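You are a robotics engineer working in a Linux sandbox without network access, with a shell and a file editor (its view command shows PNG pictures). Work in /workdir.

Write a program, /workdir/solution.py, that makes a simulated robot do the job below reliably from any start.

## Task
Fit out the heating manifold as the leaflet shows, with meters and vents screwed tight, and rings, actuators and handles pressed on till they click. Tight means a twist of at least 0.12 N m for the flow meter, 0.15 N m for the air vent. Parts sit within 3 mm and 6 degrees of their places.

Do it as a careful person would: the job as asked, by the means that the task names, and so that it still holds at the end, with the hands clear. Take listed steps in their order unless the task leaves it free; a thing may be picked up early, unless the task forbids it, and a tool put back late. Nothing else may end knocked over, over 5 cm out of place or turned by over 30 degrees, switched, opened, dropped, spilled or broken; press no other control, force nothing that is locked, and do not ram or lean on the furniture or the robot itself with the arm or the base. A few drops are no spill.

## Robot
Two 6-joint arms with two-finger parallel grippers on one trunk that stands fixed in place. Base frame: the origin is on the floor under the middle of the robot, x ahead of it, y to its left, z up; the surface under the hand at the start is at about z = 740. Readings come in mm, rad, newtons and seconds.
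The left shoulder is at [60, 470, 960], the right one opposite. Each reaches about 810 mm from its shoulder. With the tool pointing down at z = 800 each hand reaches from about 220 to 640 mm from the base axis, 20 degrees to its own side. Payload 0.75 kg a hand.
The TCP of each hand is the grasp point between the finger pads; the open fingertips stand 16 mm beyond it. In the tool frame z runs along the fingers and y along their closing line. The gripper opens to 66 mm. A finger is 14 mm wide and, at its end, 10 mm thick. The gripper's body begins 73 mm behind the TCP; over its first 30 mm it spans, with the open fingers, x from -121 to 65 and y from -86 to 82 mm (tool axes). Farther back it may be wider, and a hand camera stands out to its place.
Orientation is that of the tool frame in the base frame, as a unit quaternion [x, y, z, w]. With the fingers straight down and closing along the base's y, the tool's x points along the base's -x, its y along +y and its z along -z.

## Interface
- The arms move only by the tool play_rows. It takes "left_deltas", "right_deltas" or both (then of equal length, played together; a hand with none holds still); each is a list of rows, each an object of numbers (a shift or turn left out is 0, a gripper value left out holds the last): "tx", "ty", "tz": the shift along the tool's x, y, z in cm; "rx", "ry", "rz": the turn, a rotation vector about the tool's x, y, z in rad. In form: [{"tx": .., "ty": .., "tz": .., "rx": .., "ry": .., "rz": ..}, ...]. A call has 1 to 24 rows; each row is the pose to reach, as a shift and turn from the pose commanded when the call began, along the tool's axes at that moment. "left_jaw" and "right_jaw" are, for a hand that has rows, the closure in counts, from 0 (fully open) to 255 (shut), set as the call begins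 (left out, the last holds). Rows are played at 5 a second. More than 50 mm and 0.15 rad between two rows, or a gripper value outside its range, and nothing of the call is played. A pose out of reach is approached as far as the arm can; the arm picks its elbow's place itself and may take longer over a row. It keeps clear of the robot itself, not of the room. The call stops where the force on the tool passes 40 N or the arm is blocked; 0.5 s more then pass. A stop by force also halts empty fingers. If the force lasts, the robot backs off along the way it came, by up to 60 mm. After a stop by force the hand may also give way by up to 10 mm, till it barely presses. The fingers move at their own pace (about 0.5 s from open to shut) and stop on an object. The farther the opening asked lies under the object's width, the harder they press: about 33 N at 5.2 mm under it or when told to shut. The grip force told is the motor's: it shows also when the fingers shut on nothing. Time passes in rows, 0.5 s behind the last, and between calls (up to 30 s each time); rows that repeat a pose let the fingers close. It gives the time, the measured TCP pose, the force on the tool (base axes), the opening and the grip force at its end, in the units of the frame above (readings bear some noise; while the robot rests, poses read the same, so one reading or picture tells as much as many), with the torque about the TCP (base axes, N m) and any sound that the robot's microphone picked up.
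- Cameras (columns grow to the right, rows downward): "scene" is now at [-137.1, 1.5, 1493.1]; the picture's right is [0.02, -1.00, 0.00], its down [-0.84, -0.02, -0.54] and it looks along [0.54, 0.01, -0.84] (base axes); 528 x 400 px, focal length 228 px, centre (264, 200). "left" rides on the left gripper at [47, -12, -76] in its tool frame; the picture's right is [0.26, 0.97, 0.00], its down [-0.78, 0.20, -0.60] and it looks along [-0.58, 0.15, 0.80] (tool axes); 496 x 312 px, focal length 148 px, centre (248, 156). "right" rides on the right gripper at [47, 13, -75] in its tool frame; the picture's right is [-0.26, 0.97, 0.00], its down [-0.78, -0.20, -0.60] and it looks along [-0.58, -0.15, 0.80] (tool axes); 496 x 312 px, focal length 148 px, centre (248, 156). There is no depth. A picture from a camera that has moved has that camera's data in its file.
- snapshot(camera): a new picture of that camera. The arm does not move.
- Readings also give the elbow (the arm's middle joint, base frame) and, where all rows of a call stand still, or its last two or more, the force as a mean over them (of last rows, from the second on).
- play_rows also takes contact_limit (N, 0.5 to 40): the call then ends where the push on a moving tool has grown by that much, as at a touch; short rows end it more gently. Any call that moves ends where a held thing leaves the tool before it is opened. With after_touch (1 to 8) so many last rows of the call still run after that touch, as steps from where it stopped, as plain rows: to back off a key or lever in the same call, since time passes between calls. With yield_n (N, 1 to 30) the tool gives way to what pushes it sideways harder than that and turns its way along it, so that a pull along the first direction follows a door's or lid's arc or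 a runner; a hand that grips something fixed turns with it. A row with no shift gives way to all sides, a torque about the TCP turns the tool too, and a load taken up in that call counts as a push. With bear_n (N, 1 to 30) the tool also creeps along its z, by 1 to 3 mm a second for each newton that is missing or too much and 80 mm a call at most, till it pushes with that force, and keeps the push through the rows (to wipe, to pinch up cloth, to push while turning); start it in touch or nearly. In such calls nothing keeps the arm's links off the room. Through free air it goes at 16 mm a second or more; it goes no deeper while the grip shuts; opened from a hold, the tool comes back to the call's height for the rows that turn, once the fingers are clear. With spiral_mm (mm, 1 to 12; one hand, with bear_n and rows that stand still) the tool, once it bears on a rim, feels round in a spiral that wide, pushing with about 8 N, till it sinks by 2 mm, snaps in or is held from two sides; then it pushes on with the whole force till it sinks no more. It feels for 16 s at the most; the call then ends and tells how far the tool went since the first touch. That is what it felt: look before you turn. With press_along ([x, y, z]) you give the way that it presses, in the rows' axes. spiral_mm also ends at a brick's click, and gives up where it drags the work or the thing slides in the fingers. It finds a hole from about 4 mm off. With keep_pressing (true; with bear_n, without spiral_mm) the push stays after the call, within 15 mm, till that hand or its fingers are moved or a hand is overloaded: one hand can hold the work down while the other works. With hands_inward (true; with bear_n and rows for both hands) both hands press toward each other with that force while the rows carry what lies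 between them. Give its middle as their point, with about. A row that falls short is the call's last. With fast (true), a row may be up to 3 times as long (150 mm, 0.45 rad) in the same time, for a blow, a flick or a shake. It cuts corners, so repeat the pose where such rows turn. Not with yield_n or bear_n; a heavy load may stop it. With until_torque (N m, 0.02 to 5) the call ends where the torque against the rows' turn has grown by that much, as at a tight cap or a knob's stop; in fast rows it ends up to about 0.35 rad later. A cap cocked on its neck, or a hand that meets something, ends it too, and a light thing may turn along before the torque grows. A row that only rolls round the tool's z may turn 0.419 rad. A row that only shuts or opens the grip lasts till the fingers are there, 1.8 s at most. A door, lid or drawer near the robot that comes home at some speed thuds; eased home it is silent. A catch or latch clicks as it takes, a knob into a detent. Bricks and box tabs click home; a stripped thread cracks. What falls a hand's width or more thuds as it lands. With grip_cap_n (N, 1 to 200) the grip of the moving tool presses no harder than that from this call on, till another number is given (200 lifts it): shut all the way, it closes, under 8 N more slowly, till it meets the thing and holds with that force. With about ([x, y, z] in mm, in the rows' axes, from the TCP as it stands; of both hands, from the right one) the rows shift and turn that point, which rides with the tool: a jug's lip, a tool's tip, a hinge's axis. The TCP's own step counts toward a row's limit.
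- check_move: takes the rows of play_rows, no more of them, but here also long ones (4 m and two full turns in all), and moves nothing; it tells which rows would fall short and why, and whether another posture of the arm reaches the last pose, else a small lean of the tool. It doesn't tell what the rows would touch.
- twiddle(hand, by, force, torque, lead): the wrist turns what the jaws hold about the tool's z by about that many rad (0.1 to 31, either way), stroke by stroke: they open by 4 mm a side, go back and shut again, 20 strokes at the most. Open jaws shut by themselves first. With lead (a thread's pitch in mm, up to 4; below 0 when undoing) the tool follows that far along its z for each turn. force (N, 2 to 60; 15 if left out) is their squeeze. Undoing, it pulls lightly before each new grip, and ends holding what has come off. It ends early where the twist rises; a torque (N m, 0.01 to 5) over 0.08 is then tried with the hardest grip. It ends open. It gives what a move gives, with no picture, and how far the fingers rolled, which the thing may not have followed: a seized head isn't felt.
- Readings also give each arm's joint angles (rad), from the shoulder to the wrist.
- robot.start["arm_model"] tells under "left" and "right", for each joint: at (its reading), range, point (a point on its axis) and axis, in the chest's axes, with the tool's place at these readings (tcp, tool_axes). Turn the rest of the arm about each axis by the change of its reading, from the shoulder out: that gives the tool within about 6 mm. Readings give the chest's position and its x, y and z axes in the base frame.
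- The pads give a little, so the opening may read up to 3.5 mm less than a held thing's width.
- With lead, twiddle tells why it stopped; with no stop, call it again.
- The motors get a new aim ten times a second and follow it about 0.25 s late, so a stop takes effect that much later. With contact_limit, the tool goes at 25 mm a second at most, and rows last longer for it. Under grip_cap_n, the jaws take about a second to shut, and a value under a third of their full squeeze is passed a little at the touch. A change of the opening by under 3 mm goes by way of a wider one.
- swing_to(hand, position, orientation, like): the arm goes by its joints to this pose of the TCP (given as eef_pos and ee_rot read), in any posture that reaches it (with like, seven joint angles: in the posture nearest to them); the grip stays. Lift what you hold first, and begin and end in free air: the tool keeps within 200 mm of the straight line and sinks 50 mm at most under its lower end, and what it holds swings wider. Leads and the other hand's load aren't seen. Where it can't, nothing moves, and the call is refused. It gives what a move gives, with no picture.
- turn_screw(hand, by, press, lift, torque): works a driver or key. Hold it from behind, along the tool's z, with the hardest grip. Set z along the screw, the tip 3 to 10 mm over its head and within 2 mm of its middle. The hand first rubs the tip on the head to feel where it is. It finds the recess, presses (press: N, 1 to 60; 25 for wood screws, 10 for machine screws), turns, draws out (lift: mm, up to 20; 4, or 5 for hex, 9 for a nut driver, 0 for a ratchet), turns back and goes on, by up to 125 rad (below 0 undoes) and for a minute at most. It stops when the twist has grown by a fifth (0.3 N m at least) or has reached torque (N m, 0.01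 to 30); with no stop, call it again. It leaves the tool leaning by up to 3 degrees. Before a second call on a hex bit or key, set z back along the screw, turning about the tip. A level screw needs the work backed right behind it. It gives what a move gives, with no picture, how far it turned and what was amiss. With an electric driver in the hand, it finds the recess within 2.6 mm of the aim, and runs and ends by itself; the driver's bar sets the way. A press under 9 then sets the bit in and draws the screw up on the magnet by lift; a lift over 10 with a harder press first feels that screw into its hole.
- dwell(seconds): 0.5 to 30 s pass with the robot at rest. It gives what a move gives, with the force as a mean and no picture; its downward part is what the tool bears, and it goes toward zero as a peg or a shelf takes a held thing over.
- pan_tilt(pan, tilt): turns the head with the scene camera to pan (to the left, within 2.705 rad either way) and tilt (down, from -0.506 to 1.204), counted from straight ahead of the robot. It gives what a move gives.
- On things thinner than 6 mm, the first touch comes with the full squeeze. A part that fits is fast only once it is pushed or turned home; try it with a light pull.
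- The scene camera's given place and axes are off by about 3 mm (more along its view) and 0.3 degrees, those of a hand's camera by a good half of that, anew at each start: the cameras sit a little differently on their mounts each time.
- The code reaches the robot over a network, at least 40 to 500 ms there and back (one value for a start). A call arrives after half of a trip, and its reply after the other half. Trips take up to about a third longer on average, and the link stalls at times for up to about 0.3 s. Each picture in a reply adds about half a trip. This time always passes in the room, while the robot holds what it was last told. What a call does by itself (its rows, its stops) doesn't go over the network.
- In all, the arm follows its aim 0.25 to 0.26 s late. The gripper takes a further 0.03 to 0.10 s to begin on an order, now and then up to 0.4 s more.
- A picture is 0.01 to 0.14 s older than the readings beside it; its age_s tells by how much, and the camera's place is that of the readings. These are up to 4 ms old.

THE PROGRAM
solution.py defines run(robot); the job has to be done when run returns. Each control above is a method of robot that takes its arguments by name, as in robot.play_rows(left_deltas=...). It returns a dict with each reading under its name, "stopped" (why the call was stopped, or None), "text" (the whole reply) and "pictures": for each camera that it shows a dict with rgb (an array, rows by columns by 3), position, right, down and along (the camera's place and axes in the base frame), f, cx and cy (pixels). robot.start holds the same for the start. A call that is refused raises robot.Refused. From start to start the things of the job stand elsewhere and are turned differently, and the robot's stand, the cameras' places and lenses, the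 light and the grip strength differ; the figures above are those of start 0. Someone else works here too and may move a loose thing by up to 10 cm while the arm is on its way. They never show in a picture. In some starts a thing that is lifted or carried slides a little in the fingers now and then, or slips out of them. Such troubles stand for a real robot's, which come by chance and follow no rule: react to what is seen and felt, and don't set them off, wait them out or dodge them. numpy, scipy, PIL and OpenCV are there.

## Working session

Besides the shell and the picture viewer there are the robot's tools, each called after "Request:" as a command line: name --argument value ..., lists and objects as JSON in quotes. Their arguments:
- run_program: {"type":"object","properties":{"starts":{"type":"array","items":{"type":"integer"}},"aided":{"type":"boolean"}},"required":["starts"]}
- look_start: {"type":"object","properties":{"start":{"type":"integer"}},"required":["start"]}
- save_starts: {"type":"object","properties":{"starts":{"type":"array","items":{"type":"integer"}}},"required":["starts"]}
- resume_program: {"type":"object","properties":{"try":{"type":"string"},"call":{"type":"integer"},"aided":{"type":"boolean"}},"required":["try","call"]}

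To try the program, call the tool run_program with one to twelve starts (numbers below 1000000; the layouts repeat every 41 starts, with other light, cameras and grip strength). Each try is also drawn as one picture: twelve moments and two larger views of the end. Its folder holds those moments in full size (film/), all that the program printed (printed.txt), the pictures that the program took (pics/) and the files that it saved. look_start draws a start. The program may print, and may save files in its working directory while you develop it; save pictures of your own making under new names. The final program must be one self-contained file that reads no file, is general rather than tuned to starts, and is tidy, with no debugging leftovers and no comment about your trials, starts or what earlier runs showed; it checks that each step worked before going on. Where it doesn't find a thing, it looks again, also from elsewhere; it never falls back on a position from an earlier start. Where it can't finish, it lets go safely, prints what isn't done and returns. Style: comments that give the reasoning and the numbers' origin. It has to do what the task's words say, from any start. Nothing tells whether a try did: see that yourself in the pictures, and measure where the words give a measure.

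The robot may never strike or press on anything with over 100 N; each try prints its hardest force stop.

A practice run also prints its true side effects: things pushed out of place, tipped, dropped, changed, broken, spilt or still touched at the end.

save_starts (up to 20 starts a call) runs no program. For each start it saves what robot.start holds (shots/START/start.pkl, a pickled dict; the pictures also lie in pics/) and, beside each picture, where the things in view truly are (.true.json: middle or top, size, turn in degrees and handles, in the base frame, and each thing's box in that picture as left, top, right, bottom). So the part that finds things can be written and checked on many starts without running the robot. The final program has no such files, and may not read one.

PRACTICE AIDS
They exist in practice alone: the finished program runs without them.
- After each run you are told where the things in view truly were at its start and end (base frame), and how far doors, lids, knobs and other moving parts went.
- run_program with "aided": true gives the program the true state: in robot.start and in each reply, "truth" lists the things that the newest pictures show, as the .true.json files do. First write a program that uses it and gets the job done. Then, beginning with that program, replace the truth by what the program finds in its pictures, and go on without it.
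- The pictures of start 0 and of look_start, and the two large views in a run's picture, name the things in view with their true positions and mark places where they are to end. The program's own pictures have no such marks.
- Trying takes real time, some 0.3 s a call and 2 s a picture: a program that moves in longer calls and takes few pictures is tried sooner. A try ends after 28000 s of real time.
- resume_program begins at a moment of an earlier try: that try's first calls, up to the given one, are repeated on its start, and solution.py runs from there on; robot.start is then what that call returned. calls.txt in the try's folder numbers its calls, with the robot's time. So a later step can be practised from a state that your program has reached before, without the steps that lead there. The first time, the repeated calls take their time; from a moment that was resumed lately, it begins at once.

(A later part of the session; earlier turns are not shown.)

```bash
cd /workdir; sed -n 331,660p src/h_work.py | cut -c1-220
```

```text
        raise Trouble("the %s is stuck fast" % thing.kind.name)

    def drag(self, plan):
        """The pads grip better than the table does, so a part under a pressing fingertip comes along."""
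        arm, thing, planned = plan.arm, plan.thing, plan.thing.middle
        arm.aim_jaws(FULL_OPENING)
        self.travel(arm, shifted(plan.start, 25 * EZ))
        thing.doubt()
        self.sight(thing, arm.look())
        start = shifted(plan.start, thing.middle - planned)
        self.planner.setbacks.append(start)
        arm.grip(0)
        arm.move(shifted(start, 6 * EZ), 6)
        arm.settle(shifted(start, 6 * EZ), EZ, 1.0)
        path = arm.joints(shifted(start, np.r_[np.zeros(5), np.linspace(0, 1, 15)][:, None] * plan.shift + 2 * EZ))
        arm.follow(path, bear_n=3, press_along=(-start[2, :3]).tolist())
        self.rise(arm)
        self.scene.forget(thing)
        self.look_over(thing.middle + plan.shift / 2)

    def swing(self, plan):
        """Draws the manifold's inlet end aside, with a hand that turns along with it."""
        arm, manifold = plan.arm, self.scene.manifold
        hold = inverse(manifold.pose) @ plan.start
        self.planner.setbacks.append(plan.start)
        arm.aim_jaws(FULL_OPENING)
        self.travel(arm, plan.start, descend=False)
        self.aim(arm, True)
        self.travel(arm, manifold.pose @ hold)
        arm.settle(manifold.pose @ hold, EZ, 1.0)
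        arm.grip(0)
        start = arm.tool
        if not 22 < arm.opening < 48:
            raise Trouble("the fingers missed the manifold's bar")
        path = swung(manifold.pose, start[:3, 3], np.linspace(0, 1, 20)[1:, None] * plan.shift) @ start
        if not arm.follow(arm.joints(path)):
            # Under some 12 N the soft arm falls up to 25 mm short, so it is sent on by as much.
            arm.move(shifted(path[-1], np.clip((path[-1] - arm.tool)[:3, 3] * [1, 1, 0], -20, 20)), 5)
        arm.forget_command()      # the arm slackens before the fingers open
        manifold.carry(swung(manifold.pose, start[:3, 3], (arm.tool - start)[:3, 3] * [1, 1, 0]), 10.0)
        note("swung", arm.opening, arm.force, plan.shift, (arm.tool - start)[:3, 3], manifold.state * [1, 1, 57.3])  # DEV
        self.let_go(arm, FULL_OPENING)
        self.rise(arm)
        self.aim(arm, True)
        self.look_over(apply(manifold.pose, [[0, 0, 100]])[0], 0.0, 60, arm, search=False)
        note("seen", manifold.agreeing, manifold.state * [1, 1, 57.3])  # DEV

    def let_go(self, arm, opening):
        arm.restate_command()
        arm.grip(opening)
        arm.load = None

    def set_down(self, arm, rest):
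        load, kind = arm.load, arm.load.kind
        frame, _ = self.best_tool(arm, Heights(self.scene.solids()), frames_of(kind, rest), load.pose, load.width)
        view = self.hover(arm, frame @ inverse(load.pose))
        self.scene.observe(view)
        load.observe(self.scene.eyes, view)
        heights = Heights(self.scene.solids())
        if heights.gap(apply(rest, kind.points), 2) < -2:
            raise Trouble("the place for the %s is taken" % kind.name)
        frame, opening = self.best_tool(arm, heights, frames_of(kind, rest), load.pose, load.width)
        goal = frame @ inverse(load.pose)
        self.travel(arm, shifted(goal, 14 * EZ))
        # The soft arm turns 1.5 mm too many into a touch of 2 N or so.
        if not arm.move(shifted(goal, -1.5 * EZ), 4) and arm.tool[2, 3] > goal[2, 3] + 1.8:
            arm.settle(goal, EZ, 4.0)
        self.feel_load(arm)
        self.let_go(arm, opening + 4)
        self.scene.expect(kind, rest, load.odds)
        self.last_seen[kind] = rest[:3, 3]
        self.rise(arm)

    def put_away(self, arm, avoid=None):
        """Sets the load down at the best place that its grip allows."""
        load, kind, heights = arm.load, arm.load.kind, Heights(self.scene.solids())
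        places = self.planner.resting_places(heights, kind, kind.rests, arm, avoid)
        # At worst it is let go just as it hangs under upright fingers, when these or it are nearly down.
        for cost, rest in places[::3]:
            hanging = pointing_down(0 * EZ, np.arctan2(*(rest[:3, 3] - arm.shoulder)[1::-1])) @ load.pose
            up = max(-apply(hanging, kind.points)[:, 2].min(), FINGER_TIP + 4) - kind.lowest(rest[:3, :3])
            places.append((cost + 8, shifted(hanging, rest[:3, 3] + up * EZ)))
        costs = [cost + self.planner.rate([arm], heights, frames_of(kind, rest) @ inverse(load.pose), load.width).min()
                 for cost, rest in places]
        if not np.isfinite(costs).any():
            raise Trouble("there is no place for the %s" % kind.name)
        self.set_down(arm, places[np.argmin(costs)][1])

    # -------- fitting

    def aim(self, arm, high):
        """Finds the manifold and the load anew in a picture, and returns whether the load showed.

        From high up, the hand looks on till the manifold is sure.
        """
        view = arm.look()
        self.scene.observe(view, search=False)
        showed = arm.load is not None and arm.load.observe(self.scene.eyes, view)
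        for yaw in (0.0, 1.0, -1.0, 2.0) * high:
            if self.scene.manifold.missed == 0 and self.scene.manifold.agreeing >= 2:
                return showed
            self.look_over(apply(self.scene.manifold.pose, [[-90, 0, 100]])[0], yaw, 60, arm, search=False)
        if high:
            raise Trouble("the manifold isn't where it was")
        return showed

    def line_up(self, arm, seat):
        """Brings the load before its seat, by pictures from two heights; returns its way in and the opening to let go with."""
        scene, load, showed = self.scene, arm.load, False
        scene.manifold.doubt(1.0)
        for high in (True, False):
            frame, opening = self.best_tool(arm, Heights(scene.solids(bare=seat)), frames_of(seat.kind, scene.seat_pose(seat)),
                                            load.pose, load.width, self.planner.away_from(seat))
            way = WayIn(scene, arm, seat, frame)
            self.travel(arm, way.goal(seat.mouth + 12), descend=not high)
            showed |= self.aim(arm, high)
        if not showed or angle((arm.tool @ load.pose)[:3, 2], frame[:3, 2]) > 0.6:
            self.planner.setbacks.append(way.goal(0))
            raise Trouble("the %s isn't in the fingers as it was thought to be" % seat.kind.name)
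        return way, opening

    def probe(self, arm, seat, way):
        """One try at the way in. It goes in stages, since 6 mm too far on a rim are only some 10 N on the soft arm."""
        arm.move(way.goal(seat.mouth + 4.5), 4)
        arm.settle(way.goal(seat.mouth + 4.5), way.axis, 0.5, 2.0)
        self.trace("over", arm, way.remaining())  # DEV
        if way.remaining() > seat.mouth + 6.5 and way.resistance() > 10:
            self.suspects.append(self.scene.seat_pose(seat)[:3, 3])
            raise Trouble("something is in the way of the %s" % seat.name)
        for out in sorted({max(out, seat.thread) for out in (seat.mouth - 5.5, seat.entry - 5.5, 0)}, reverse=True):
            arm.move(way.goal(out), 6 if out > seat.entry - 7 and way.remaining() < seat.mouth else 3)
            self.feel_load(arm)
            self.trace("stage %d" % out, arm, way.remaining())  # DEV
            if way.remaining() > out + (1.5 if way.resistance() > 7.5 else 3):
                return

    def press_in(self, arm, seat, way):
        """Sets an upright part in; where it meets a rim, the robot's spiral feels for the hole."""
        self.probe(arm, seat, way)
        if way.remaining() > seat.thread + 2.5 and not arm.clicked:
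            way.bear(2, 12, spiral_mm=4.5)
            self.trace("spiral", arm, way.remaining())  # DEV

    def click_home(self, arm, way):
        """Presses harder and harder till a click is heard; returns whether it was."""
        for force in (14, 20, 26):
            if not arm.clicked and way.remaining() < 6:
                way.bear(6, force)
                self.trace("push %d" % force, arm, way.remaining())  # DEV
        return arm.clicked

    def slip_on(self, arm, seat, way):
        """Puts a cap on as one does a lid: tilted, its upper rim is hooked over the pipe, which then guides it.

        A level push strays up and down by 2 mm, which is several times the cap's play.
        """
        def slide(*corners):
            """Goes along a chain of (depth, up, tilt)."""
            arm.follow(arm.joints(np.array([way.hooked(*at) for a, b in zip(corners, corners[1:]) for at in np.linspace(a, b, 6)[1:]])))
            self.trace("slide %s" % (corners[-1],), arm, way.remaining())  # DEV

        for up in (2.5, 4.0, 1.5):
            before, hooked, level = (-4.5, up, CAP_TILT), (6.5, -3.5, CAP_TILT), (10, -3, 0)
            arm.move(way.hooked(*before), 4)
            arm.settle(way.hooked(*before), way.axis, 0.8, 2.0)
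            self.trace("over, lean %.0f %s" % (angle(arm.tool[:3, 2], -EZ) / DEG, arm.side), arm, way.remaining())  # DEV
            # In till the sides touch; down till the rim bears with some 5 N; then level, and on over the pipe's end.
            slide(before, (6, up, CAP_TILT), hooked)
            slide(hooked, (7, -3.5, CAP_TILT / 2), level)
            self.feel_load(arm)
            if way.remaining() < seat.entry - 6:
                # Pushed 3.5 mm too far it is home, and the manifold, which slides at 10 N, stays. A cocked cap is rocked home.
                home = np.array([seat.entry + 3.5, 0, 0])
                slide(level, home)
                for rock in ([0, 3, 0.07], [0, -3, -0.07], [1.5, 3, 0], [1.5, -3, 0]):
                    if way.remaining() > 1.2:
                        slide(home, home + rock, home)
                return

    def fit(self, arm, seat):
        """Puts the load on its seat and lets go of it."""
        load = arm.load
        way, opening = self.line_up(arm, seat)
        arm.clicked = False
        (self.slip_on if seat.kind is CAP else self.press_in)(arm, seat, way)
        self.scene.manifold.doubt(1.5)
        for _ in range(3):
            # A part that stands further out than this may be cocked in its hole.
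            home = self.click_home(arm, way) if seat.clicks else way.remaining() < seat.thread + 2.5
            self.feel_load(arm)
            if not home:
                break
            self.let_go(arm, opening)
            if arm.clicked or not seat.clicks:
                seat.filled, seat.done = True, seat.clicks
                self.rise(arm)
                return
            # The catch has popped out again under the opening fingers.
            arm.grip(0)
            arm.load = load
        short = way.remaining()
        self.planner.setbacks.append(way.goal(0))
        arm.move(way.goal(seat.mouth + 10), 6)
        # It may have slid in the fingers, or have been taken end for end.
        load.spreads, load.odds = np.maximum(load.spreads, [2.0, 2.0, 0.08]), min(load.odds, 2.5)
        if seat.kind is RING and short < 0.5:
            # A ring looks the same either way up, but upside down it goes home without a click.
            load.reverse(5.0)
            raise Trouble("the %s is upside down" % seat.name)
        raise Stuck("the %s stuck %.0f mm short" % (seat.name, short))

    def sits(self, seat, allowed):
        """Whether pictures show a part in its seat, at most so far out; and all that they show of it."""
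        scene, sightings, outs, weights = self.scene, [], [], []
        for yaw in (0.0, 1.3, -1.3, 2.2):
            view = self.look_over(scene.seat_pose(seat)[:3, 3], yaw, 70, search=False)
            t = scene.seat_pose(seat)
            cocked = pose(7 * EZ, turn(np.vstack([0 * EZ, 0.45 * heading(np.arange(4) * np.pi / 2)])))
            s = view and scene.eyes.best_reading(view, seat.kind, [t, *(t @ cocked)])
            if not s or s.seen < 0.5:
                continue
            sightings.append(s)
            # Where on the seat's axis the part is seen, if it is on that axis.
            axis, miss = t[:3, 2], s.middle - t[:3, 3]
            out = axis @ s.weight @ miss / misfit(axis, s.weight)
            self.trace("inspect seen %.2f out %.1f sd %.1f off %.1f tilt %.0f" % (s.seen, out, misfit(axis, s.weight) ** -0.5, misfit(s.middle - t[:3, 3] - out * axis, loosened(s.weight, 1.0)), angle(s.axis, axis) / DEG)
            upright = angle(s.axis_toward(axis), axis) < 0.25 and s.odds_toward(axis) > -2
            if upright and misfit(miss - out * axis, loosened(s.weight, 1.0)) < 12:
                outs.append(out)
                weights.append(misfit(axis, s.weight))
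                if np.average(outs, weights=weights) + (yaw < 2) * sum(weights) ** -0.5 < allowed:
                    return True, sightings
        return False, sightings

    def inspect(self, seat):
        """Makes sure that a part sits in its place, or on its thread; if it doesn't, it counts as loose again."""
        well, sightings = self.sits(seat, 2.6 + 1.6 * seat.thread)
        if not well:
            seat.filled = seat.done = False
            seat.turned, self.last_seen[seat.kind] = 0.0, self.scene.seat_pose(seat)[:3, 3]
            self.suspects.append(self.last_seen[seat.kind])
            if sightings:
                sharpest = min(sightings, key=lambda s: s.blur)
                self.scene.expect(seat.kind, sharpest.pose, sharpest.odds)
            raise Trouble("the %s doesn't sit in its place" % seat.name)

    def stroke_range(self, heights, arm, tool, width):
        """The joints for the start of the longest clockwise roll that has room, and that roll's length."""
        q = np.tile(arm.joints(tool), (109, 1))
        q[:, 5] = arm.sign * np.linspace(-2.7, 2.7, 109)
        room = heights.room(arm.true(q), width)
        for least in (3, 2, 1):
            # For each roll, how many more follow it without a break.
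            runs = np.array([np.cumprod(room[i:i + 55] >= least).sum() for i in range(len(q))])
            if runs.max() > (30 if least > 1 else 8):
                break
        else:
            raise Trouble("there is no room to turn")
        return q[runs.argmax()], 0.05 * (runs.max() - 1)

    def take_hold(self, arm, goal, widths):
        """Shuts the fingers on a screwed part, to a width in a range; returns the pose at which that worked.

        The part gets wider toward its foot, so a wrong width tells whether the hand is too high or too low.
        """
        for _ in range(4):
            if apart(arm.tool, goal)[0] > 2.4:
                arm.settle(goal, EZ)
            arm.grip(0)
            if widths[0] < arm.opening < widths[1]:
                return goal
            goal = shifted(goal, (arm.tool[2, 3] - goal[2, 3] + (2.5 if arm.opening > widths[0] else -2.5)) * EZ)
            arm.grip(widths[1] + 6)
        raise Trouble("the fingers missed the part that is to be screwed in")

    def screw(self, seat, twist, hold, widths, steps):
        """Turns a part by strokes of the wrist, with the TCP so high over its foot, till it is tight or has been snug for so many steps."""
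        scene, kind, width = self.scene, seat.kind, widths[0] + 3.5

        def grip_point():
            return scene.seat_pose(seat)[:3, 3] + (hold - kind.length / 2) * EZ

        arm = min(self.arms, key=lambda arm: norm(arm.shoulder - grip_point()))
        q, stroke = self.stroke_range(Heights(scene.solids(bare=seat)), arm, pointing_down(grip_point()), width)
        arm.aim_jaws(FULL_OPENING)
        self.travel(arm, arm.true(q), descend=False)
        self.aim(arm, False)
        goal = pose(grip_point(), arm.true(q)[:3, :3])
        above = shifted(goal, (kind.length + seat.thread + 3 + FINGER_TIP - hold) * EZ)
        arm.grip(width + 8)
        arm.move(above)
        arm.settle(above, EZ, 1.0)
        if not arm.move(goal, 8):
            arm.settle(goal, EZ)
        limit = seat.turned + 4.5 * 2 * np.pi
        while not twist.tight and seat.turned < limit and len(twist.snug) < steps:
            goal = self.take_hold(arm, goal, widths)
            opening, left = max(width, arm.opening) + 8, stroke
            while not twist.tight and left > 0.05:
                # The thread has three turns; then the twist rises within half a rad, so that bit goes in short steps.
                if twist.snug:
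                    went = arm.roll(min(0.12, left), 0.13)
                else:
                    went = arm.roll(left, 0.3 if seat.turned + left < 17 else 0.12, until_torque=seat.torque)
                twist.take(arm.moment[2], arm.stopped)
                # Fingers that slip for long work their way off the part, so they take it anew after 0.6 rad.
                seat.turned, left = seat.turned + went, min(left - max(went, 0.05), 0.6 if twist.snug else np.inf)
                note("twist", round(seat.turned, 2), round(arm.moment[2], 3), arm.stopped and "STOP", arm.reply[arm.side + "_finger_force"], arm.robot.yaw(kind, arm), arm.opening)  # DEV
            self.let_go(arm, opening)
            if not twist.tight:
                arm.roll((q[5] - arm.q[5]) * arm.sign, 0.4)
        scene.manifold.doubt(1.5)
        self.rise(arm)

    def tighten(self, seat):
        twist = Twist(seat.torque)
        # A meter is spun by the round collar over its hexagon. A weak grip slips on that at about the
        # twist that is asked for; then the fingertips go down to the hexagon itself.
        for hold, widths, steps in ((45, (16, 27), 7), (33.5, (21, 27), 27)) if seat.kind is METER else ((59, (27, 35), 20),):
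            if not twist.tight:
                self.screw(seat, twist, hold, widths, steps)
        if not twist.tight:
            raise Trouble("the %s doesn't get tight" % seat.name)
        if seat.turned < 16 and not self.sits(seat, 2.6)[0]:
            raise Trouble("the %s got tight before its three turns" % seat.name)

    def trace(self, *words):  # DEV
        pass  # DEV
```

```bash
cd /workdir; cat src/i_job.py | cut -c1-220; cat src/e_net.py | cut -c1-200
```

```text
from h_work import *  # DEV

# ---------------------------------------------------------------- the job

class NotFound(Exception):
    """Something that the job needs could not be found, so nothing more can be done."""


class Job(Hands):
    ATTEMPTS = 20      # troubles that one seat may meet before the job is given up

    def __init__(self, robot):
        super().__init__(robot)
        self.sought = dict.fromkeys(KINDS, 0)        # how many parts of each kind have been sought in vain
        self.searches = dict.fromkeys(KINDS, 0)      # ... and how often
        self.troubles = (Trouble, robot.Refused, np.linalg.LinAlgError)

    # -------- finding everything

    def survey_poses(self, arm, seed, count=16):
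        """Varied postures high over the arm's side of the table: the calibration needs every joint moved widely."""
        random, heights, found = np.random.default_rng(seed), Heights(self.scene.solids()), []
        while len(found) < count:
            position = random.uniform([280, -520 if arm.sign > 0 else -80, 940], [520, 120 if arm.sign > 0 else 440, 1000])
            outward = np.arctan2(*(position - arm.shoulder)[1::-1])
            lean = random.uniform(0, 0.6) * heading(random.uniform(0, 2 * np.pi))
            t = pointing_down(position, outward + random.uniform(-2.6, 2.6), lean)
            ahead = position + t[:3, 2] * (position[2] - TABLE_Z) / -t[2, 2]
            if arm.reaches(t) and abs(arm.joints(t)[3]) < 1.6 and ahead[0] > 300 and heights.free_to_travel(t[None], arm)[0]:
                found.append(arm.joints(t))
        return arm.true(np.array(sorted(found, key=lambda q: q[5])))

    def survey_views(self, seed):
        views = []
        for arm in self.arms:
            for t in self.survey_poses(arm, seed):
                try:
                    self.travel(arm, t)
                    views.append(arm.look())
                except self.troubles as trouble:
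                    note("survey:", trouble)
        return views

    def survey(self, calibrating):
        """Finds the kit afresh, at first also calibrating the arms; if that fails, takes more pictures from elsewhere."""
        views, self.scene.located = [], False
        for seed in range(3):
            views += self.survey_views(seed)
            if calibrating:
                pairs, miss = calibrate(self.arms, views)
                note("calibration: %d pairs agree, to %.2f mm" % (pairs, miss))
                if pairs < 600 or miss > 1.2:
                    continue
                self.scene.table_edge = cloth_edge(views)
            self.scene.things = []
            for view in views:
                self.scene.observe(view)
            if self.scene.locate():
                self.find_leaflet()
                return
        raise NotFound("the manifold and the board were not found")

    def find_leaflet(self):
        """Looks behind the kit, where the leaflet's corners are to be expected, till both have shown."""
        for yaw, y in itertools.product((0.0, 0.7, -0.7), (-470, -50)):
            if not self.scene.leaflet_feet():
                self.look_over(apply(self.scene.board.first_pose, [[180, y, 0]])[0], yaw, 110)

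    def search(self, kind):
        """Looks all over the work area, outward from where a part of this kind was last, till none is missing."""
        board, manifold = self.scene.board.first_pose, self.scene.manifold.first_pose
        points = np.vstack([apply(board, [[x, y, 0] for y in (-200, -60, 80, 220, 330, 430) for x in (-130, 10, 150)]),
                            apply(manifold, [[x, y, 0] for x in (-90, 30, 150) for y in (-140, 0, 130)])])
        last, yaw = self.last_seen.get(kind, board[:3, 3]), (0.0, 1.6, -1.6, 2.6)[self.searches[kind] % 4]
        for point in [last] + sorted(points, key=lambda point: norm(point - last)):
            self.look_over(point, yaw, 30)
            # What has been seen just once is looked at from other sides, which either bears it out or not.
            for side in (1.2, -1.2):
                for thing in self.scene.parts(kind):
                    if thing.belief < 1.5:
                        self.look_over(thing.middle, yaw + side, 30)
            if self.scene.missing(kind) <= 0:
                self.searches[kind] = 0
                return
        self.searches[kind] += 1

    def take_stock(self):
        """A part that has gone astray may lie in the way, so it is sought at once, though only once."""
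        while self.suspects:
            point = self.suspects.pop()
            for yaw in (0.0, 1.3):
                self.look_over(point, yaw, 60)
        for kind in KINDS:
            if self.scene.missing(kind) > self.sought[kind]:
                note("looking for a missing %s" % kind.name)
                self.search(kind)
            self.sought[kind] = max(0, self.scene.missing(kind))

    # -------- going on

    def advance(self, seat, attempt):
        """Takes the next step toward a finished seat."""
        if seat.filled:
            self.inspect(seat)
            if seat.thread:
                self.tighten(seat)
            seat.done = True
            return
        self.take_stock()
        # From the side, a cap's two ends look alike.
        for thing, yaw in itertools.product(self.scene.parts(seat.kind), (0.0, 1.6, -1.6)):
            if thing.odds < 3 and thing.kind is not RING:
                self.look_over(thing.middle, yaw, 80)
        plan = self.planner.next_step(seat)
        if plan is None:
            for thing in self.scene.parts(seat.kind):
                thing.doubt()
                self.look_over(thing.middle, attempt % 3 - 1.0)
            if self.searches[seat.kind] > 4 and not self.scene.parts(seat.kind):
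                raise NotFound("no %s is to be seen, from any of four sides" % seat.kind.name)
            if self.scene.missing(seat.kind) > 0 or attempt % 4 == 3:
                self.search(seat.kind)
            raise Trouble("no %s could be got at" % seat.kind.name)
        note("%s: the %s arm goes for the %s at %s" % (seat.name, plan.arm.side, plan.thing.kind.name, plan.thing.middle.round()))
        if isinstance(plan, Drag):
            (self.swing if isinstance(plan, Swing) else self.drag)(plan)
            return
        self.pick(plan)
        if plan.rest is not None:
            self.set_down(plan.arm, plan.rest)
        elif plan.seat is None:
            self.put_away(plan.arm, plan.avoid)
        else:
            try:
                self.fit(plan.arm, seat)
            except Stuck as trouble:
                note(trouble)
                self.fit(plan.arm, seat)

    def recover(self):
        """Brings the hands back to free air, empty, and looks at what is under them."""
        for arm in self.arms:
            if arm not in self.parked:
                if arm.jaw == 255 and not arm.load:
                    arm.grip(arm.opening + 8)
                self.rise(arm)
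        if self.scene.lost:
            self.survey(calibrating=False)
        for arm in self.arms:
            if arm.load:
                self.feel_load(arm)
                self.put_away(arm)
            if arm not in self.parked:
                arm.aim_jaws(FULL_OPENING)
                arm.stay(3)
                self.scene.observe(arm.look())

    def complete(self, seat):
        """Works at a seat till it is done, or has met too many troubles."""
        attempt, shaken = 0, False
        self.planner.setbacks = []
        for _ in range(3 * self.ATTEMPTS):
            if seat.done or attempt == self.ATTEMPTS:
                break
            try:
                if shaken or self.scene.lost:
                    self.recover()
                    shaken = False
                self.advance(seat, attempt)
            except self.troubles as trouble:
                note(trouble)
                attempt, shaken = attempt + 1, True
        return seat.done

    def work(self):
        self.survey(calibrating=True)
        if all(self.complete(seat) for seat in self.scene.seats):
            # What merely sits in or on its place may have been shifted by the later steps.
            for seat in self.scene.seats:
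                if seat.kind in (THERMOMETER, CAP):
                    seat.done = False
                    self.complete(seat)

    def withdraw(self):
        """Leaves the hands empty and clear of the work, whatever has gone before."""
        for _ in range(3):
            try:
                if self.scene.located and any(arm.load or arm.jaw == 255 for arm in self.arms):
                    self.recover()
                for arm in self.arms:
                    self.park(arm)
                return
            except (NotFound, *self.troubles) as trouble:
                note(trouble)


def run(robot):
    job = Job(robot)
    try:
        job.work()
    except NotFound as trouble:
        note(trouble)
    finally:
        job.withdraw()
        for seat in job.scene.seats:
            if not seat.done:
                print("not done:", seat.name)
from d_kit import *  # DEV

# ---------------------------------------------------------------- finding things in a picture
#
# Two small convolutional nets, trained on pictures of the kit, do the seeing: the finder proposes
# where things are, and the refiner corrects a guessed pose from a cut-out around it.

class Net:
    """A layer (weights, biases) folds square cells into one; (weights, biases, weights) is a residual block."""

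    def __init__(self, layers):
        self.layers = layers

    def __call__(self, pictures, conditions):
        x = pictures.astype(np.float32) * np.float32(4 / 255) - np.float32(1.8)
        for weights, biases, *back in self.layers:
            count, rows, columns, depth = x.shape
            side = round((len(weights) / depth) ** 0.5)
            if back:
                padded = np.pad(x, ((0, 0), (side // 2,) * 2, (side // 2,) * 2, (0, 0)))
                cells = np.lib.stride_tricks.sliding_window_view(padded, (side, side), (1, 2)).transpose(0, 1, 2, 4, 5, 3)
            else:
                cells = x.reshape(count, rows // side, side, columns // side, side, depth).swapaxes(2, 3)
            y = (cells.reshape(-1, len(weights)) @ weights).reshape(*cells.shape[:3], -1)
            y += (conditions.astype(np.float32) @ biases)[:, None, None]
            x = x + (np.maximum(y, 0).reshape(-1, y.shape[3]) @ back[0]).reshape(x.shape) if back else y
        return x


def chart_rays(points, distance):
    """Rays (in the chart's axes) through points of a stereographic chart, given in pixels from its middle.

    This projection keeps shapes, so a part looks alike anywhere in the wide picture; things at
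    the given distance get one pixel a millimetre.
    """
    p = points / (2 * distance)
    stretch = 1 + p[..., :1] ** 2 + p[..., 1:] ** 2
    return np.concatenate([2 * p, 2 - stretch], -1) / stretch


def chart(view, axes, distance, points):
    """The picture redrawn at these points of a chart about the ray axes[:, 2]."""
    rays = chart_rays(points, np.float32(distance)) @ (axes.T @ view.camera[:3, :3]).astype(np.float32)
    source = rays[..., :2] / np.maximum(rays[..., 2:], 0.05) * np.float32(view.f) + view.centre.astype(np.float32)
    return cv2.remap(view.rgb, source, None, cv2.INTER_LINEAR)


def pixel_grid(corner, size):
    return np.dstack(np.meshgrid(*(np.arange(n, dtype=np.float32) + np.float32(c) for c, n in zip(corner, size))))


def is_winged(mark):
    return (mark == BLUE_HANDLE.index) | (mark == RED_HANDLE.index)


class Sighting:
    """A pose of a thing of class mark. weight and axis_weight are the inverse covariances of middle and axis."""

    def __init__(self, mark, middle, axis=EZ, wing=EY, spread=10.0, axis_spread=1.0):
        self.mark, self.middle, self.axis, self.wing = mark, middle, axis, wing
        self.weight, self.axis_weight = np.eye(3) / spread ** 2, np.eye(3) / axis_spread ** 2
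        self.evidence = -3.0     # the finder's log odds for it
        self.seen = 0.0          # how sure the refiner is that the thing is there
        self.blur = 0.0          # how unsure it is of the pose, for choosing between two readings
        self.odds = 0.0          # log odds that the axis points to the part's top rather than to its foot

    def axis_toward(self, direction):
        return -self.axis if self.axis @ direction < 0 else self.axis

    def odds_toward(self, direction):
        """What it adds to the log odds that the part's top lies that way. Pictures share their errors, hence the limit."""
        return min(self.odds, 5.0) * (self.axis @ direction)

    @property
    def pose(self):
        """A round part's y is taken level, as fingers can best close on it that way."""
        return tool_pose(self.middle, self.axis, self.wing if is_winged(self.mark) else np.cross(EZ, self.axis) + 1e-6 * EY)


class Eyes:
    # Pixels a millimetre in the refiner's cut-out, so that each class about fills it.
    ZOOM = np.array([0.76, 1.6, 1.5, 0.88, 0.8, 1.15, 1.02, 1.02, 1.25, 1.3, 1.5, 1.5, 1.0, 1.0, 1.3, 0.6, 0.7])
    CUT_OUT = pixel_grid((-31.5, -31.5), (64, 64))
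    CONE = 55 * DEG      # the finder looks this far from straight down

    def __init__(self):
        self.finder, self.refiner = map(Net, unpack_nets())

    def propose(self, view):
        """Rough poses of whatever the picture shows."""
        axes, distance = np.diag([1.0, -1.0, -1.0]), 1.1 * (view.eye[2] - TABLE_Z - 35)
        rays = view.rays(pixel_grid((0, 0), np.array(view.rgb.shape[1::-1]) // 8 + 1) * 8).reshape(-1, 3) @ axes
        rays = rays[rays[:, 2] > np.cos(self.CONE)]
        if len(rays) < 100:
            return []
        points = 2 * distance * rays[:, :2] / (1 + rays[:, 2:])
        points = pixel_grid(points.min(0), (np.ptp(points, axis=0) // 8 + 2) * 8)
        out = self.finder(chart(view, axes, distance, points)[None], np.ones((1, 1)))[0]
        # For each cell of 8 x 8 pixels and each class: evidence, shift, scale, axis, doubled wing angle.
        out = out.reshape(*out.shape[:2], CLASSES, 9)
        evidence = np.ascontiguousarray(out[..., 0])
        found = []
        for row, column, mark in np.argwhere((evidence > -1.5) & (evidence == cv2.dilate(evidence, np.ones((3, 3))))):
            o = out[row, column, mark].astype(float)
            ray = chart_rays(points[8 * row, 8 * column] + 3.5 + 8 * o[1:3], distance)
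            local, half = axes @ swing(EZ, ray), np.arctan2(o[8], o[7]) / 2
            wing, sight = local @ heading(half), axes @ ray
            found.append(Sighting(mark, view.eye + sight * distance * 2 / (1 + ray[2]) * np.exp(-o[3] / 5),
                                  unit(local @ o[4:7]), unit(wing - sight * wing[2] / sight[2])))
            found[-1].evidence = o[0]
        return found

    def refine(self, view, guesses, rounds=2):
        """Corrected sightings, one for each guess."""
        for _ in range(rounds):
            guesses = [better for first in range(0, len(guesses), 8) for better in self.correct(view, guesses[first:first + 8])]
        return guesses

    def best_reading(self, view, kind, poses):
        """The surest and sharpest sighting of a part from several guessed poses, of which the first is the likeliest."""
        def surprise(s):
            return norm(s.middle - poses[0][:3, 3]) / 12 + angle(s.axis_toward(poses[0][:3, 2]), poses[0][:3, 2])

        sightings = self.refine(view, [Sighting(kind.index, t[:3, 3], t[:3, 2], t[:3, 1]) for t in poses], 4)
        return min(sightings, key=lambda s: s.blur - 4 * np.log(s.seen) + surprise(s) - 0.5 * (s is sightings[0]))

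    def correct(self, view, guesses):
        """One round. Each cut-out is turned so that the guessed axis points up, and is also read mirrored."""
        pictures, conditions, charts = [], [], []
        for guess in guesses:
            ray, distance, mark = unit(guess.middle - view.eye), norm(guess.middle - view.eye), guess.mark
            axis = -guess.axis if mark == RING.index and guess.axis @ ray > 0 else guess.axis
            down = unit((np.cross(ray, guess.wing) if is_winged(mark) else ray * (axis @ ray) - axis) + 1e-6 * square_to(ray))
            down = -down if down @ axis > 0 else down
            axes = np.column_stack([np.cross(down, ray), down, ray])
            picture = chart(view, axes, distance * self.ZOOM[mark], self.CUT_OUT)
            a, w = axis @ axes, guess.wing @ axes * is_winged(mark)
            w = -w if w[0] < 0 else w
            for mirror in (1, -1):
                condition = np.zeros(3 * CLASSES + 4)
                condition[mark:3 * CLASSES:CLASSES] = 1, a[1], a[2]
                condition[-4:] = mirror * a[0], w[0], mirror * w[2], 100 / distance - 0.6
                pictures.append(picture[:, ::mirror])
                conditions.append(condition)
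            charts.append((axes, distance, a, w))
        out = self.refiner(np.array(pictures), np.array(conditions)).reshape(len(guesses), 2, -1).astype(float)
        # Outputs: evidence, shift (in 4 pixels), log range (in 1/12), change of axis and of wing
        # (in 1/4), the log spreads of shift, range, axis across the ray and axis along it, and
        # the log odds that the guess is end for end.
        out[:, 1, [1, 4, 8, 9]] *= -1
        better = []
        for guess, (axes, distance, a, w), o in zip(guesses, charts, out.mean(1)):
            zoom, mark = self.ZOOM[guess.mark], guess.mark
            distance_now = distance * np.exp(np.clip(o[3] / 12, -0.3, 0.3))
            s = Sighting(mark, view.eye + axes @ chart_rays(4 * o[1:3], distance * zoom) * distance_now, guess.axis)
            if not PORT <= mark <= PACK:
                s.axis = unit(axes @ (a + o[4:7] / 4))
            if mark < PORT and mark != RING.index:      # a ring looks the same either way up
                s.axis, s.odds = -s.axis if o[14] > 0 else s.axis, abs(o[14])
            if is_winged(mark):
                s.wing = unit(axes @ (w + o[7:10] / 4))
            # The calibration leaves 0.3 mm and 0.15 degrees, on top of what the net expects of itself.
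            spread = np.exp(np.clip(o[10:14] - 1.5, -5, 2))
            across = np.hypot(3 * spread[0] / zoom, 0.3 + 0.0025 * distance)
            s.weight = axes / np.array([across, across, distance * np.hypot(spread[1] / 9, 0.012)]) ** 2 @ axes.T
            s.axis_weight = axes / np.hypot(spread[[2, 2, 3]] / 4, 0.02) ** 2 @ axes.T
            s.evidence, s.seen, s.blur = guess.evidence, 1 / (1 + np.exp(-np.clip(o[0], -20, 20))), o[10:14].sum()
            better.append(s)
        return better


def unpack_nets():  # DEV
    import pickle  # DEV
    return pickle.load(open('/workdir/ml/Q.pkl', 'rb'))  # DEV
```

```bash
cd /workdir; cat src/g_plan.py | cut -c1-200 | sed -n 1,260p
```

```text
from f_scene import *  # DEV

# ---------------------------------------------------------------- room for the hand

def box_points(low, high, step):
    """Points on the faces of a box."""
    axes = [np.linspace(a, b, int(np.ceil((b - a) / step)) + 1) for a, b in zip(low, high)]
    grid = np.stack(np.meshgrid(*axes), -1).reshape(-1, 3)
    return grid[((grid == low) | (grid == high)).any(1)]


# The gripper in the tool frame. Fingers: shut, but thickened by the least play of 3.5 mm a side.
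# Body: the rail, the hand's camera, the housing on the other side, and the wrist.
FINGERS = np.array([[x, side * y, z] for z in (16, 11, 5, -2, -10, -19, -29, -40, -51, -62, -73) for side in (-1, 1)
                    for x in finger_half_width(z) * np.linspace(-1, 1, 3 if z > -5 else 5)
                    for y in (0.01, 3.5 + finger_thickness(z))], np.float32)
BODY = np.vstack([box_points(np.array(low), np.array(high), 24) for low, high in (
    ((-20, -84, -80), (20, 84, PALM)), ((35, -22, -73), (58, 22, -72)), ((64, -22, -90), (65, 22, -83)),
    ((-121, -24, -97), (-38, 24, -96)), ((-121, -24, -135), (-120, 24, -116)),
    ((-38, -35, -225), (32, 35, -90)))]).astype(np.float32)
BODY = BODY[np.unique(np.round(BODY / 12), axis=0, return_index=True)[1]]


def finger_points(tools, widths):
    """The fingers at these poses, set for parts of these widths."""
    tools = tools.astype(np.float32)
    spread = (np.asarray(widths)[..., None] / 2 * tools[..., :3, 1]).astype(np.float32)
    return apply(tools, FINGERS) + np.sign(FINGERS[:, 1:2]) * spread[..., None, :]


class Heights:
    """A plan of how high things stand, 1 mm a cell, widened by several margins."""

    CORNER, SHAPE = np.array([100, -850]), (780, 1600)
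    MARGINS = (1.5, 3.5, 5.5, 8.5, 16.5)
    PLAY = (3.5, 4.5, 5.5, 7.0)      # how far beside a part each finger opens, for each of the first four
    TRAVEL_FLOOR = TABLE_Z + 98      # over a flow meter on the board, in case one has been moved

    def __init__(self, solids):
        plan = np.full(self.SHAPE, 10 * TABLE_Z, np.uint16)      # in tenths of a millimetre
        for solid in sorted(solids, key=lambda s: s[:, 2].max()):
            outline = cv2.convexHull(np.round(16 * (solid[:, :2] - self.CORNER)[:, ::-1]).astype(np.int32))
            cv2.fillConvexPoly(plan, outline, round(10 * solid[:, 2].max()), shift=4)
        self.plans = [cv2.dilate(plan, np.ones((3, 3)))]
        for step in np.diff(self.MARGINS).astype(int):
            disc = norm(pixel_grid((-step, -step), (2 * step + 1,) * 2)) < step + 0.4
            self.plans.append(cv2.dilate(self.plans[-1], disc.astype(np.uint8)))

    def cells(self, points):
        rows, columns = (np.clip(points[..., k] + np.float32(0.5 - self.CORNER[k]), 0, self.SHAPE[k] - 1).astype(np.int32) for k in (0, 1))
        return rows * self.SHAPE[1] + columns

    def gap(self, points, level):
        """How far a set of points (last but one axis) stays above everything."""
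        return (points[..., 2] - np.float32(0.1) * self.plans[level].take(self.cells(points))).min(-1)

    def room(self, tools, widths, eased=0):
        """For each pose the number of margins (0 to 4) by which the fingers pass; 0 if the body doesn't.

        The more the limits are eased (0 to 2), the closer the hand may come to things.
        """
        room = np.zeros(len(tools), int)
        left = np.flatnonzero(self.gap(apply(tools.astype(np.float32), BODY), 3 - eased) > 6 - 2.7 * eased)
        fingers = finger_points(tools[left], np.broadcast_to(widths, len(tools))[left])
        for level in range(4):
            free = self.gap(fingers, level) > (1.2, -1.5, -2.5)[eased]
            left, fingers = left[free], fingers[free]
            room[left] += 1
        return room

    def free_to_travel(self, tools, arm):
        """Whether the hand and its load keep well clear of everything at these poses."""
        points = [finger_points(tools, arm.opening), apply(tools, BODY)]
        if arm.load:
            points.append(apply(tools @ arm.load.pose, arm.load.kind.points))
        points = np.concatenate(points, -2)
        points[..., 0] = np.maximum(points[..., 0], TRUNK_FRONT + 20)      # the robot keeps clear of its trunk by itself
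        return (self.gap(points, 4) > 14) & (points[..., 2].min(-1) > self.TRAVEL_FLOOR)

    def spots(self, radius, table_edge):
        """Places on the table or the board with level ground within a radius, and how far that reaches."""
        plan = self.plans[0][::4, ::4]
        level = (cv2.morphologyEx(plan, cv2.MORPH_GRADIENT, np.ones((2, 2))) == 0) & (plan < 10 * (TABLE_Z + BOARD_HEIGHT + 1))
        level[:max(0, int(table_edge + 10 - self.CORNER[0]) // 4)] = False
        reach = 4 * cv2.distanceTransform(level.astype(np.uint8), cv2.DIST_L2, 5)
        cells = np.argwhere(reach > radius)
        return np.column_stack([4 * cells + self.CORNER, plan[tuple(cells.T)] / 10]), reach[tuple(cells.T)]


# ---------------------------------------------------------------- grasps and plans
#
# Plans are compared by a cost in which 1 is about as bad as leaning the hand by 45 degrees.

# tool: the tool's pose in the part's frame as the fingers come; held: the same once they have shut.
# width: what they shut to; span: what they have to clear when open.
GRASP = np.dtype([("tool", float, (4, 4)), ("held", float, (4, 4)), ("width", float), ("span", float), ("cost", float)])


def square_grasps(kind):
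    """The grasps that close squarely across a part's axis; the fingers may come at any angle to it.

    Held at 45 degrees, a lying part is brought upright by leaning the hand over from one side to the other.
    """
    found = []
    x, z = np.meshgrid(np.arange(-27, 27.1), np.arange(0.25, kind.length, 0.5) - kind.length / 2)
    # A handle may be held across its thickness, at the hub or on a wing, or by the wings' ends.
    for across, aside in ((0, 0), (0, -21), (0, 21), (1, 0)) if kind.winged else ((1, 0),):
        # How far the part stands out toward a finger, over the plane in which the finger lies.
        relief = np.zeros_like(x)
        for s in kind.stack:
            half = s[across] * (np.abs(x) < s[1 - across]) if kind.winged else np.sqrt(np.maximum(s[0] ** 2 - x ** 2, 0))
            relief = np.maximum(relief, half * (z > s[-2]) * (z < s[-1]))
        points, relief = np.column_stack([x[relief > 0], 0 * x[relief > 0], z[relief > 0]]), relief[relief > 0]
        side = pose(np.zeros(3), turn((1 - across) * np.pi / 2 * EZ))
        for slant, hold, depth in itertools.product(range(-144, 145, 8), kind.holds, (0, 4, 8, 11, 14.5)):
            along = turn(slant * DEG * EY) @ -EZ
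            tool = tool_pose(aside * EX + (hold - kind.length / 2) * EZ - depth * along, along, EY)
            u, _, w = apply(inverse(tool), points).T
            inside = np.minimum(FINGER_TIP - w, finger_half_width(w) - np.abs(u))
            half = relief[inside > -1.5].max()
            touched = (inside > 0.5) & (w > -10) & (relief > half - 0.15)
            if not touched.any() or w.min() < PALM + 14:
                continue
            # A short line of contact lets the part swivel, and one near the pad's rim may be missed.
            line, margin = np.ptp(points[touched, 2]), inside[touched].max()
            if line >= 5 and margin >= 2.4:
                # Thin stems and wings, a handle's span and a hexagon's corners are poor holds.
                poor = half > 25 or half < 5 or (kind is METER and half > 12)
                found.append((side @ tool, side @ tool, 2 * half, 2 * half,
                              0.25 * max(0, 6 - margin) + 0.15 * max(0, 9 - line)
                              + 0.01 * abs(hold - kind.holds[0]) + 0.8 * poor + 0.05 * abs(aside)))
    return np.array(found, GRASP)


def awkward_grasps(kind, square):
    """Grasps that only serve to get a hemmed-in part into the open."""
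    # With half the usual play, or askew, so that closing swings a slim part into line; a light
    # handle gives way the most.
    found = [(tool, held, width, span - 3.5, cost + 1.5) for tool, held, width, span, cost in square]
    slim = square[square["width"] < 24]
    for tip, swivel in itertools.product((0, -17, 17, -28, 28), (0, -17, 17)) if kind.winged else ((-17, 0), (17, 0)):
        askew = np.hypot(tip, swivel) * DEG
        twist = pose(8 * EZ) @ pose(np.zeros(3), turn([tip * DEG, 0, swivel * DEG])) @ pose(-8 * EZ)
        # The pads meet the part over some 16 mm, which takes that much more opening.
        found += [(tool @ twist, held, width, (span + 16 * np.sin(askew)) / np.cos(askew), cost + 1.5 + 2 * askew)
                  for tool, held, width, span, cost in slim if askew]
    # End to end along the part's axis; a handle by the height of one wing.
    ends = [([0, y, 3.5], 14) for y in (-24, -17, 17, 24)] if kind.winged else [([0, 0, 0], kind.length)] * (kind.length < 55)
    for (middle, width), azimuth, depth in itertools.product(ends, range(0, 360, 15) if kind.winged else [0], (6, 10, 13.5)):
        along = heading(azimuth * DEG)
        tool = tool_pose(middle - depth * along, along, EZ)
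        found += [(tool, tool, width, width - less, 1.5 + 0.05 * depth + 0.4 * less + 0.02 * abs(middle[1])) for less in (0, 3.5)]
    return np.array(found, GRASP)


def frames_of(kind, placed):
    """All the poses in which a part would be just as it is at this one."""
    return placed @ kind.symmetries


CAP_TILT = 14 * DEG      # enough for the upper rim to lead the lower one by 8 mm
STRAIGHT_UP = pose([60 * EZ])


def tipped(frame, tilt):
    """A level cap's pose once it has been turned about its upper inner rim, so that its lower rim stands back."""
    rim = frame[:3, 3] - CAP.length / 2 * frame[:3, 2] + 17 * EZ
    return pose(rim, turn(tilt * np.cross(frame[:3, 2], EZ))) @ shifted(frame, -rim)


def swung(manifold, at, shifts):
    """The moves that the manifold makes when a point of it is drawn along these shifts.

    Friction holds its middle back, so it also turns; its feet bear some 115 mm from that middle.
    """
    lever = at - apply(manifold, [MANIFOLD_MIDDLE])[0]
    yaws = np.cross(lever, shifts)[..., 2:] / (norm(lever[:2]) ** 2 + 115 ** 2)
    return pose(at + shifts, turn(yaws * EZ)) @ pose(-at)


class Plan:
    """To take a thing, seen as lying in a frame, with an arm by a grasp; cost counts all that follows, too."""

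    def __init__(self, cost, thing, arm, grasp, frame):
        self.cost, self.thing, self.arm, self.grasp, self.frame = cost, thing, arm, grasp, frame
        self.seat = None      # where to fit it, or else ...
        self.rest = None      # ... the pose at which to set it down, or else ...
        self.avoid = None     # ... it goes anywhere in the open, maybe away from this point


class Drag:
    """To press on a thing with shut fingers, from a tool pose, and slide it along the ground by a shift."""

    def __init__(self, cost, thing, arm, start, shift):
        self.cost, self.thing, self.arm, self.start, self.shift = cost, thing, arm, start, shift


class Swing(Drag):
    """To take the manifold by a bar, at a tool pose, and draw that along by a shift, so that a thing can be got at."""


class Planner:
    DETOUR = 2.5         # setting a part down and taking it up again
    EASY = 3.2           # up to this, a part is taken as it lies

    def __init__(self, scene, arms):
        self.scene, self.arms = scene, arms
        self.square = {kind: square_grasps(kind) for kind in KINDS}
        self.any_grasp = {kind: np.concatenate([square, awkward_grasps(kind, square)]) for kind, square in self.square.items()}
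        self.setbacks = []      # tool poses at which something went wrong

    def rate(self, arms, heights, tools, spans, away=STRAIGHT_UP, eased=0):
        """Each arm's cost of working at these tool poses; inf where the hand can't, or can't make the moves away.

        Plans are made with stricter limits than they are carried out with (eased), as no grip comes out quite as planned.
        """
        costs = np.full((len(arms), len(tools)), np.inf)
        lean, skew = np.arccos(np.clip(-tools[:, 2, 2], -1, 1)), np.abs(tools[:, 2, 1])
        left = np.flatnonzero((lean < (58 + 5 * eased) * DEG) & (skew < 0.7 + 0.05 * eased))
        for arm, row in zip(arms, costs):
            q = arm.joints(np.concatenate([[tools[left]], away[:, None] @ tools[left]]))
            # Leave the joints some room for corrections, more so where the elbow or the wrist is nearly straight.
            slack = np.minimum(q - JOINT_LOW, JOINT_HIGH - q).min((0, 2))
            straight = np.minimum(q[..., 2] - 0.48, q[..., 4] - 0.32).min(0)
            strain = np.maximum(0, 1 - straight / 0.38) + 0.15 * np.abs(q[0, :, 3]) + 0.04 * np.abs(q[0, :, 5])
            row[left] = np.where((slack > 0.06 - 0.028 * eased) & (straight > -0.04 * eased), strain, np.inf)
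        left = np.flatnonzero(np.isfinite(costs).any(0))
        passed = [tools[left], *(move @ tools[left] for move in away if move[2, 2] < 0.99)]      # a tilt needs room of its own
        room = np.min([heights.room(t, np.broadcast_to(spans, len(tools))[left], eased) for t in passed], 0)
        costs[:, left] += np.array([np.inf, 2.5, 1.0, 0.3, 0.0])[room] + (lean[left] / (45 * DEG)) ** 2 + 1.5 * skew[left]
        for setback in self.setbacks:
            distance, rotation = apart(tools[left], setback)
            costs[:, left] += 1.2 * np.exp(-(distance / 20) ** 2 - (rotation / 0.6) ** 2)
        return costs

    def options(self, heights, kind, placed, grasps, away=STRAIGHT_UP, eased=0):
        """For each arm and grasp, the least cost of holding a part at this pose, and the frame that gives it."""
        frames = frames_of(kind, placed)
        table = np.stack([self.rate(self.arms, heights, (batch[:, None] @ grasps["tool"]).reshape(-1, 4, 4),
                                    np.tile(grasps["span"], len(batch)), away, eased).reshape(len(self.arms), len(batch), -1)
                          for batch in np.split(frames, max(1, len(frames) // 12))], 1).reshape(len(self.arms), len(frames), -1)
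        return table.min(1), frames[table.argmin(1)]

    def takings(self, thing, grasps, gone=(), eased=0):
        """The options for taking a thing up, if some other things were gone."""
        seat = self.scene.seat_around(thing)
        return self.options(Heights(self.scene.solids([thing, *gone], seat)), thing.kind, thing.pose, grasps, self.away_from(seat), eased)

    def fittings(self, seat, gone):
        """For each arm and square grasp, the cost of fitting a part held so, if some things were gone."""
        grasps = self.square[seat.kind]
        return grasps["cost"] + self.options(Heights(self.scene.solids(gone, seat)), seat.kind, self.scene.seat_pose(seat),
                                             grasps, self.away_from(seat))[0]

    def away_from(self, seat):
        """The moves that take a part from a seat, or from the ground, back along the way by which it comes."""
        if seat is None:
            return STRAIGHT_UP
        placed = self.scene.seat_pose(seat)
        if seat.kind is CAP:
```

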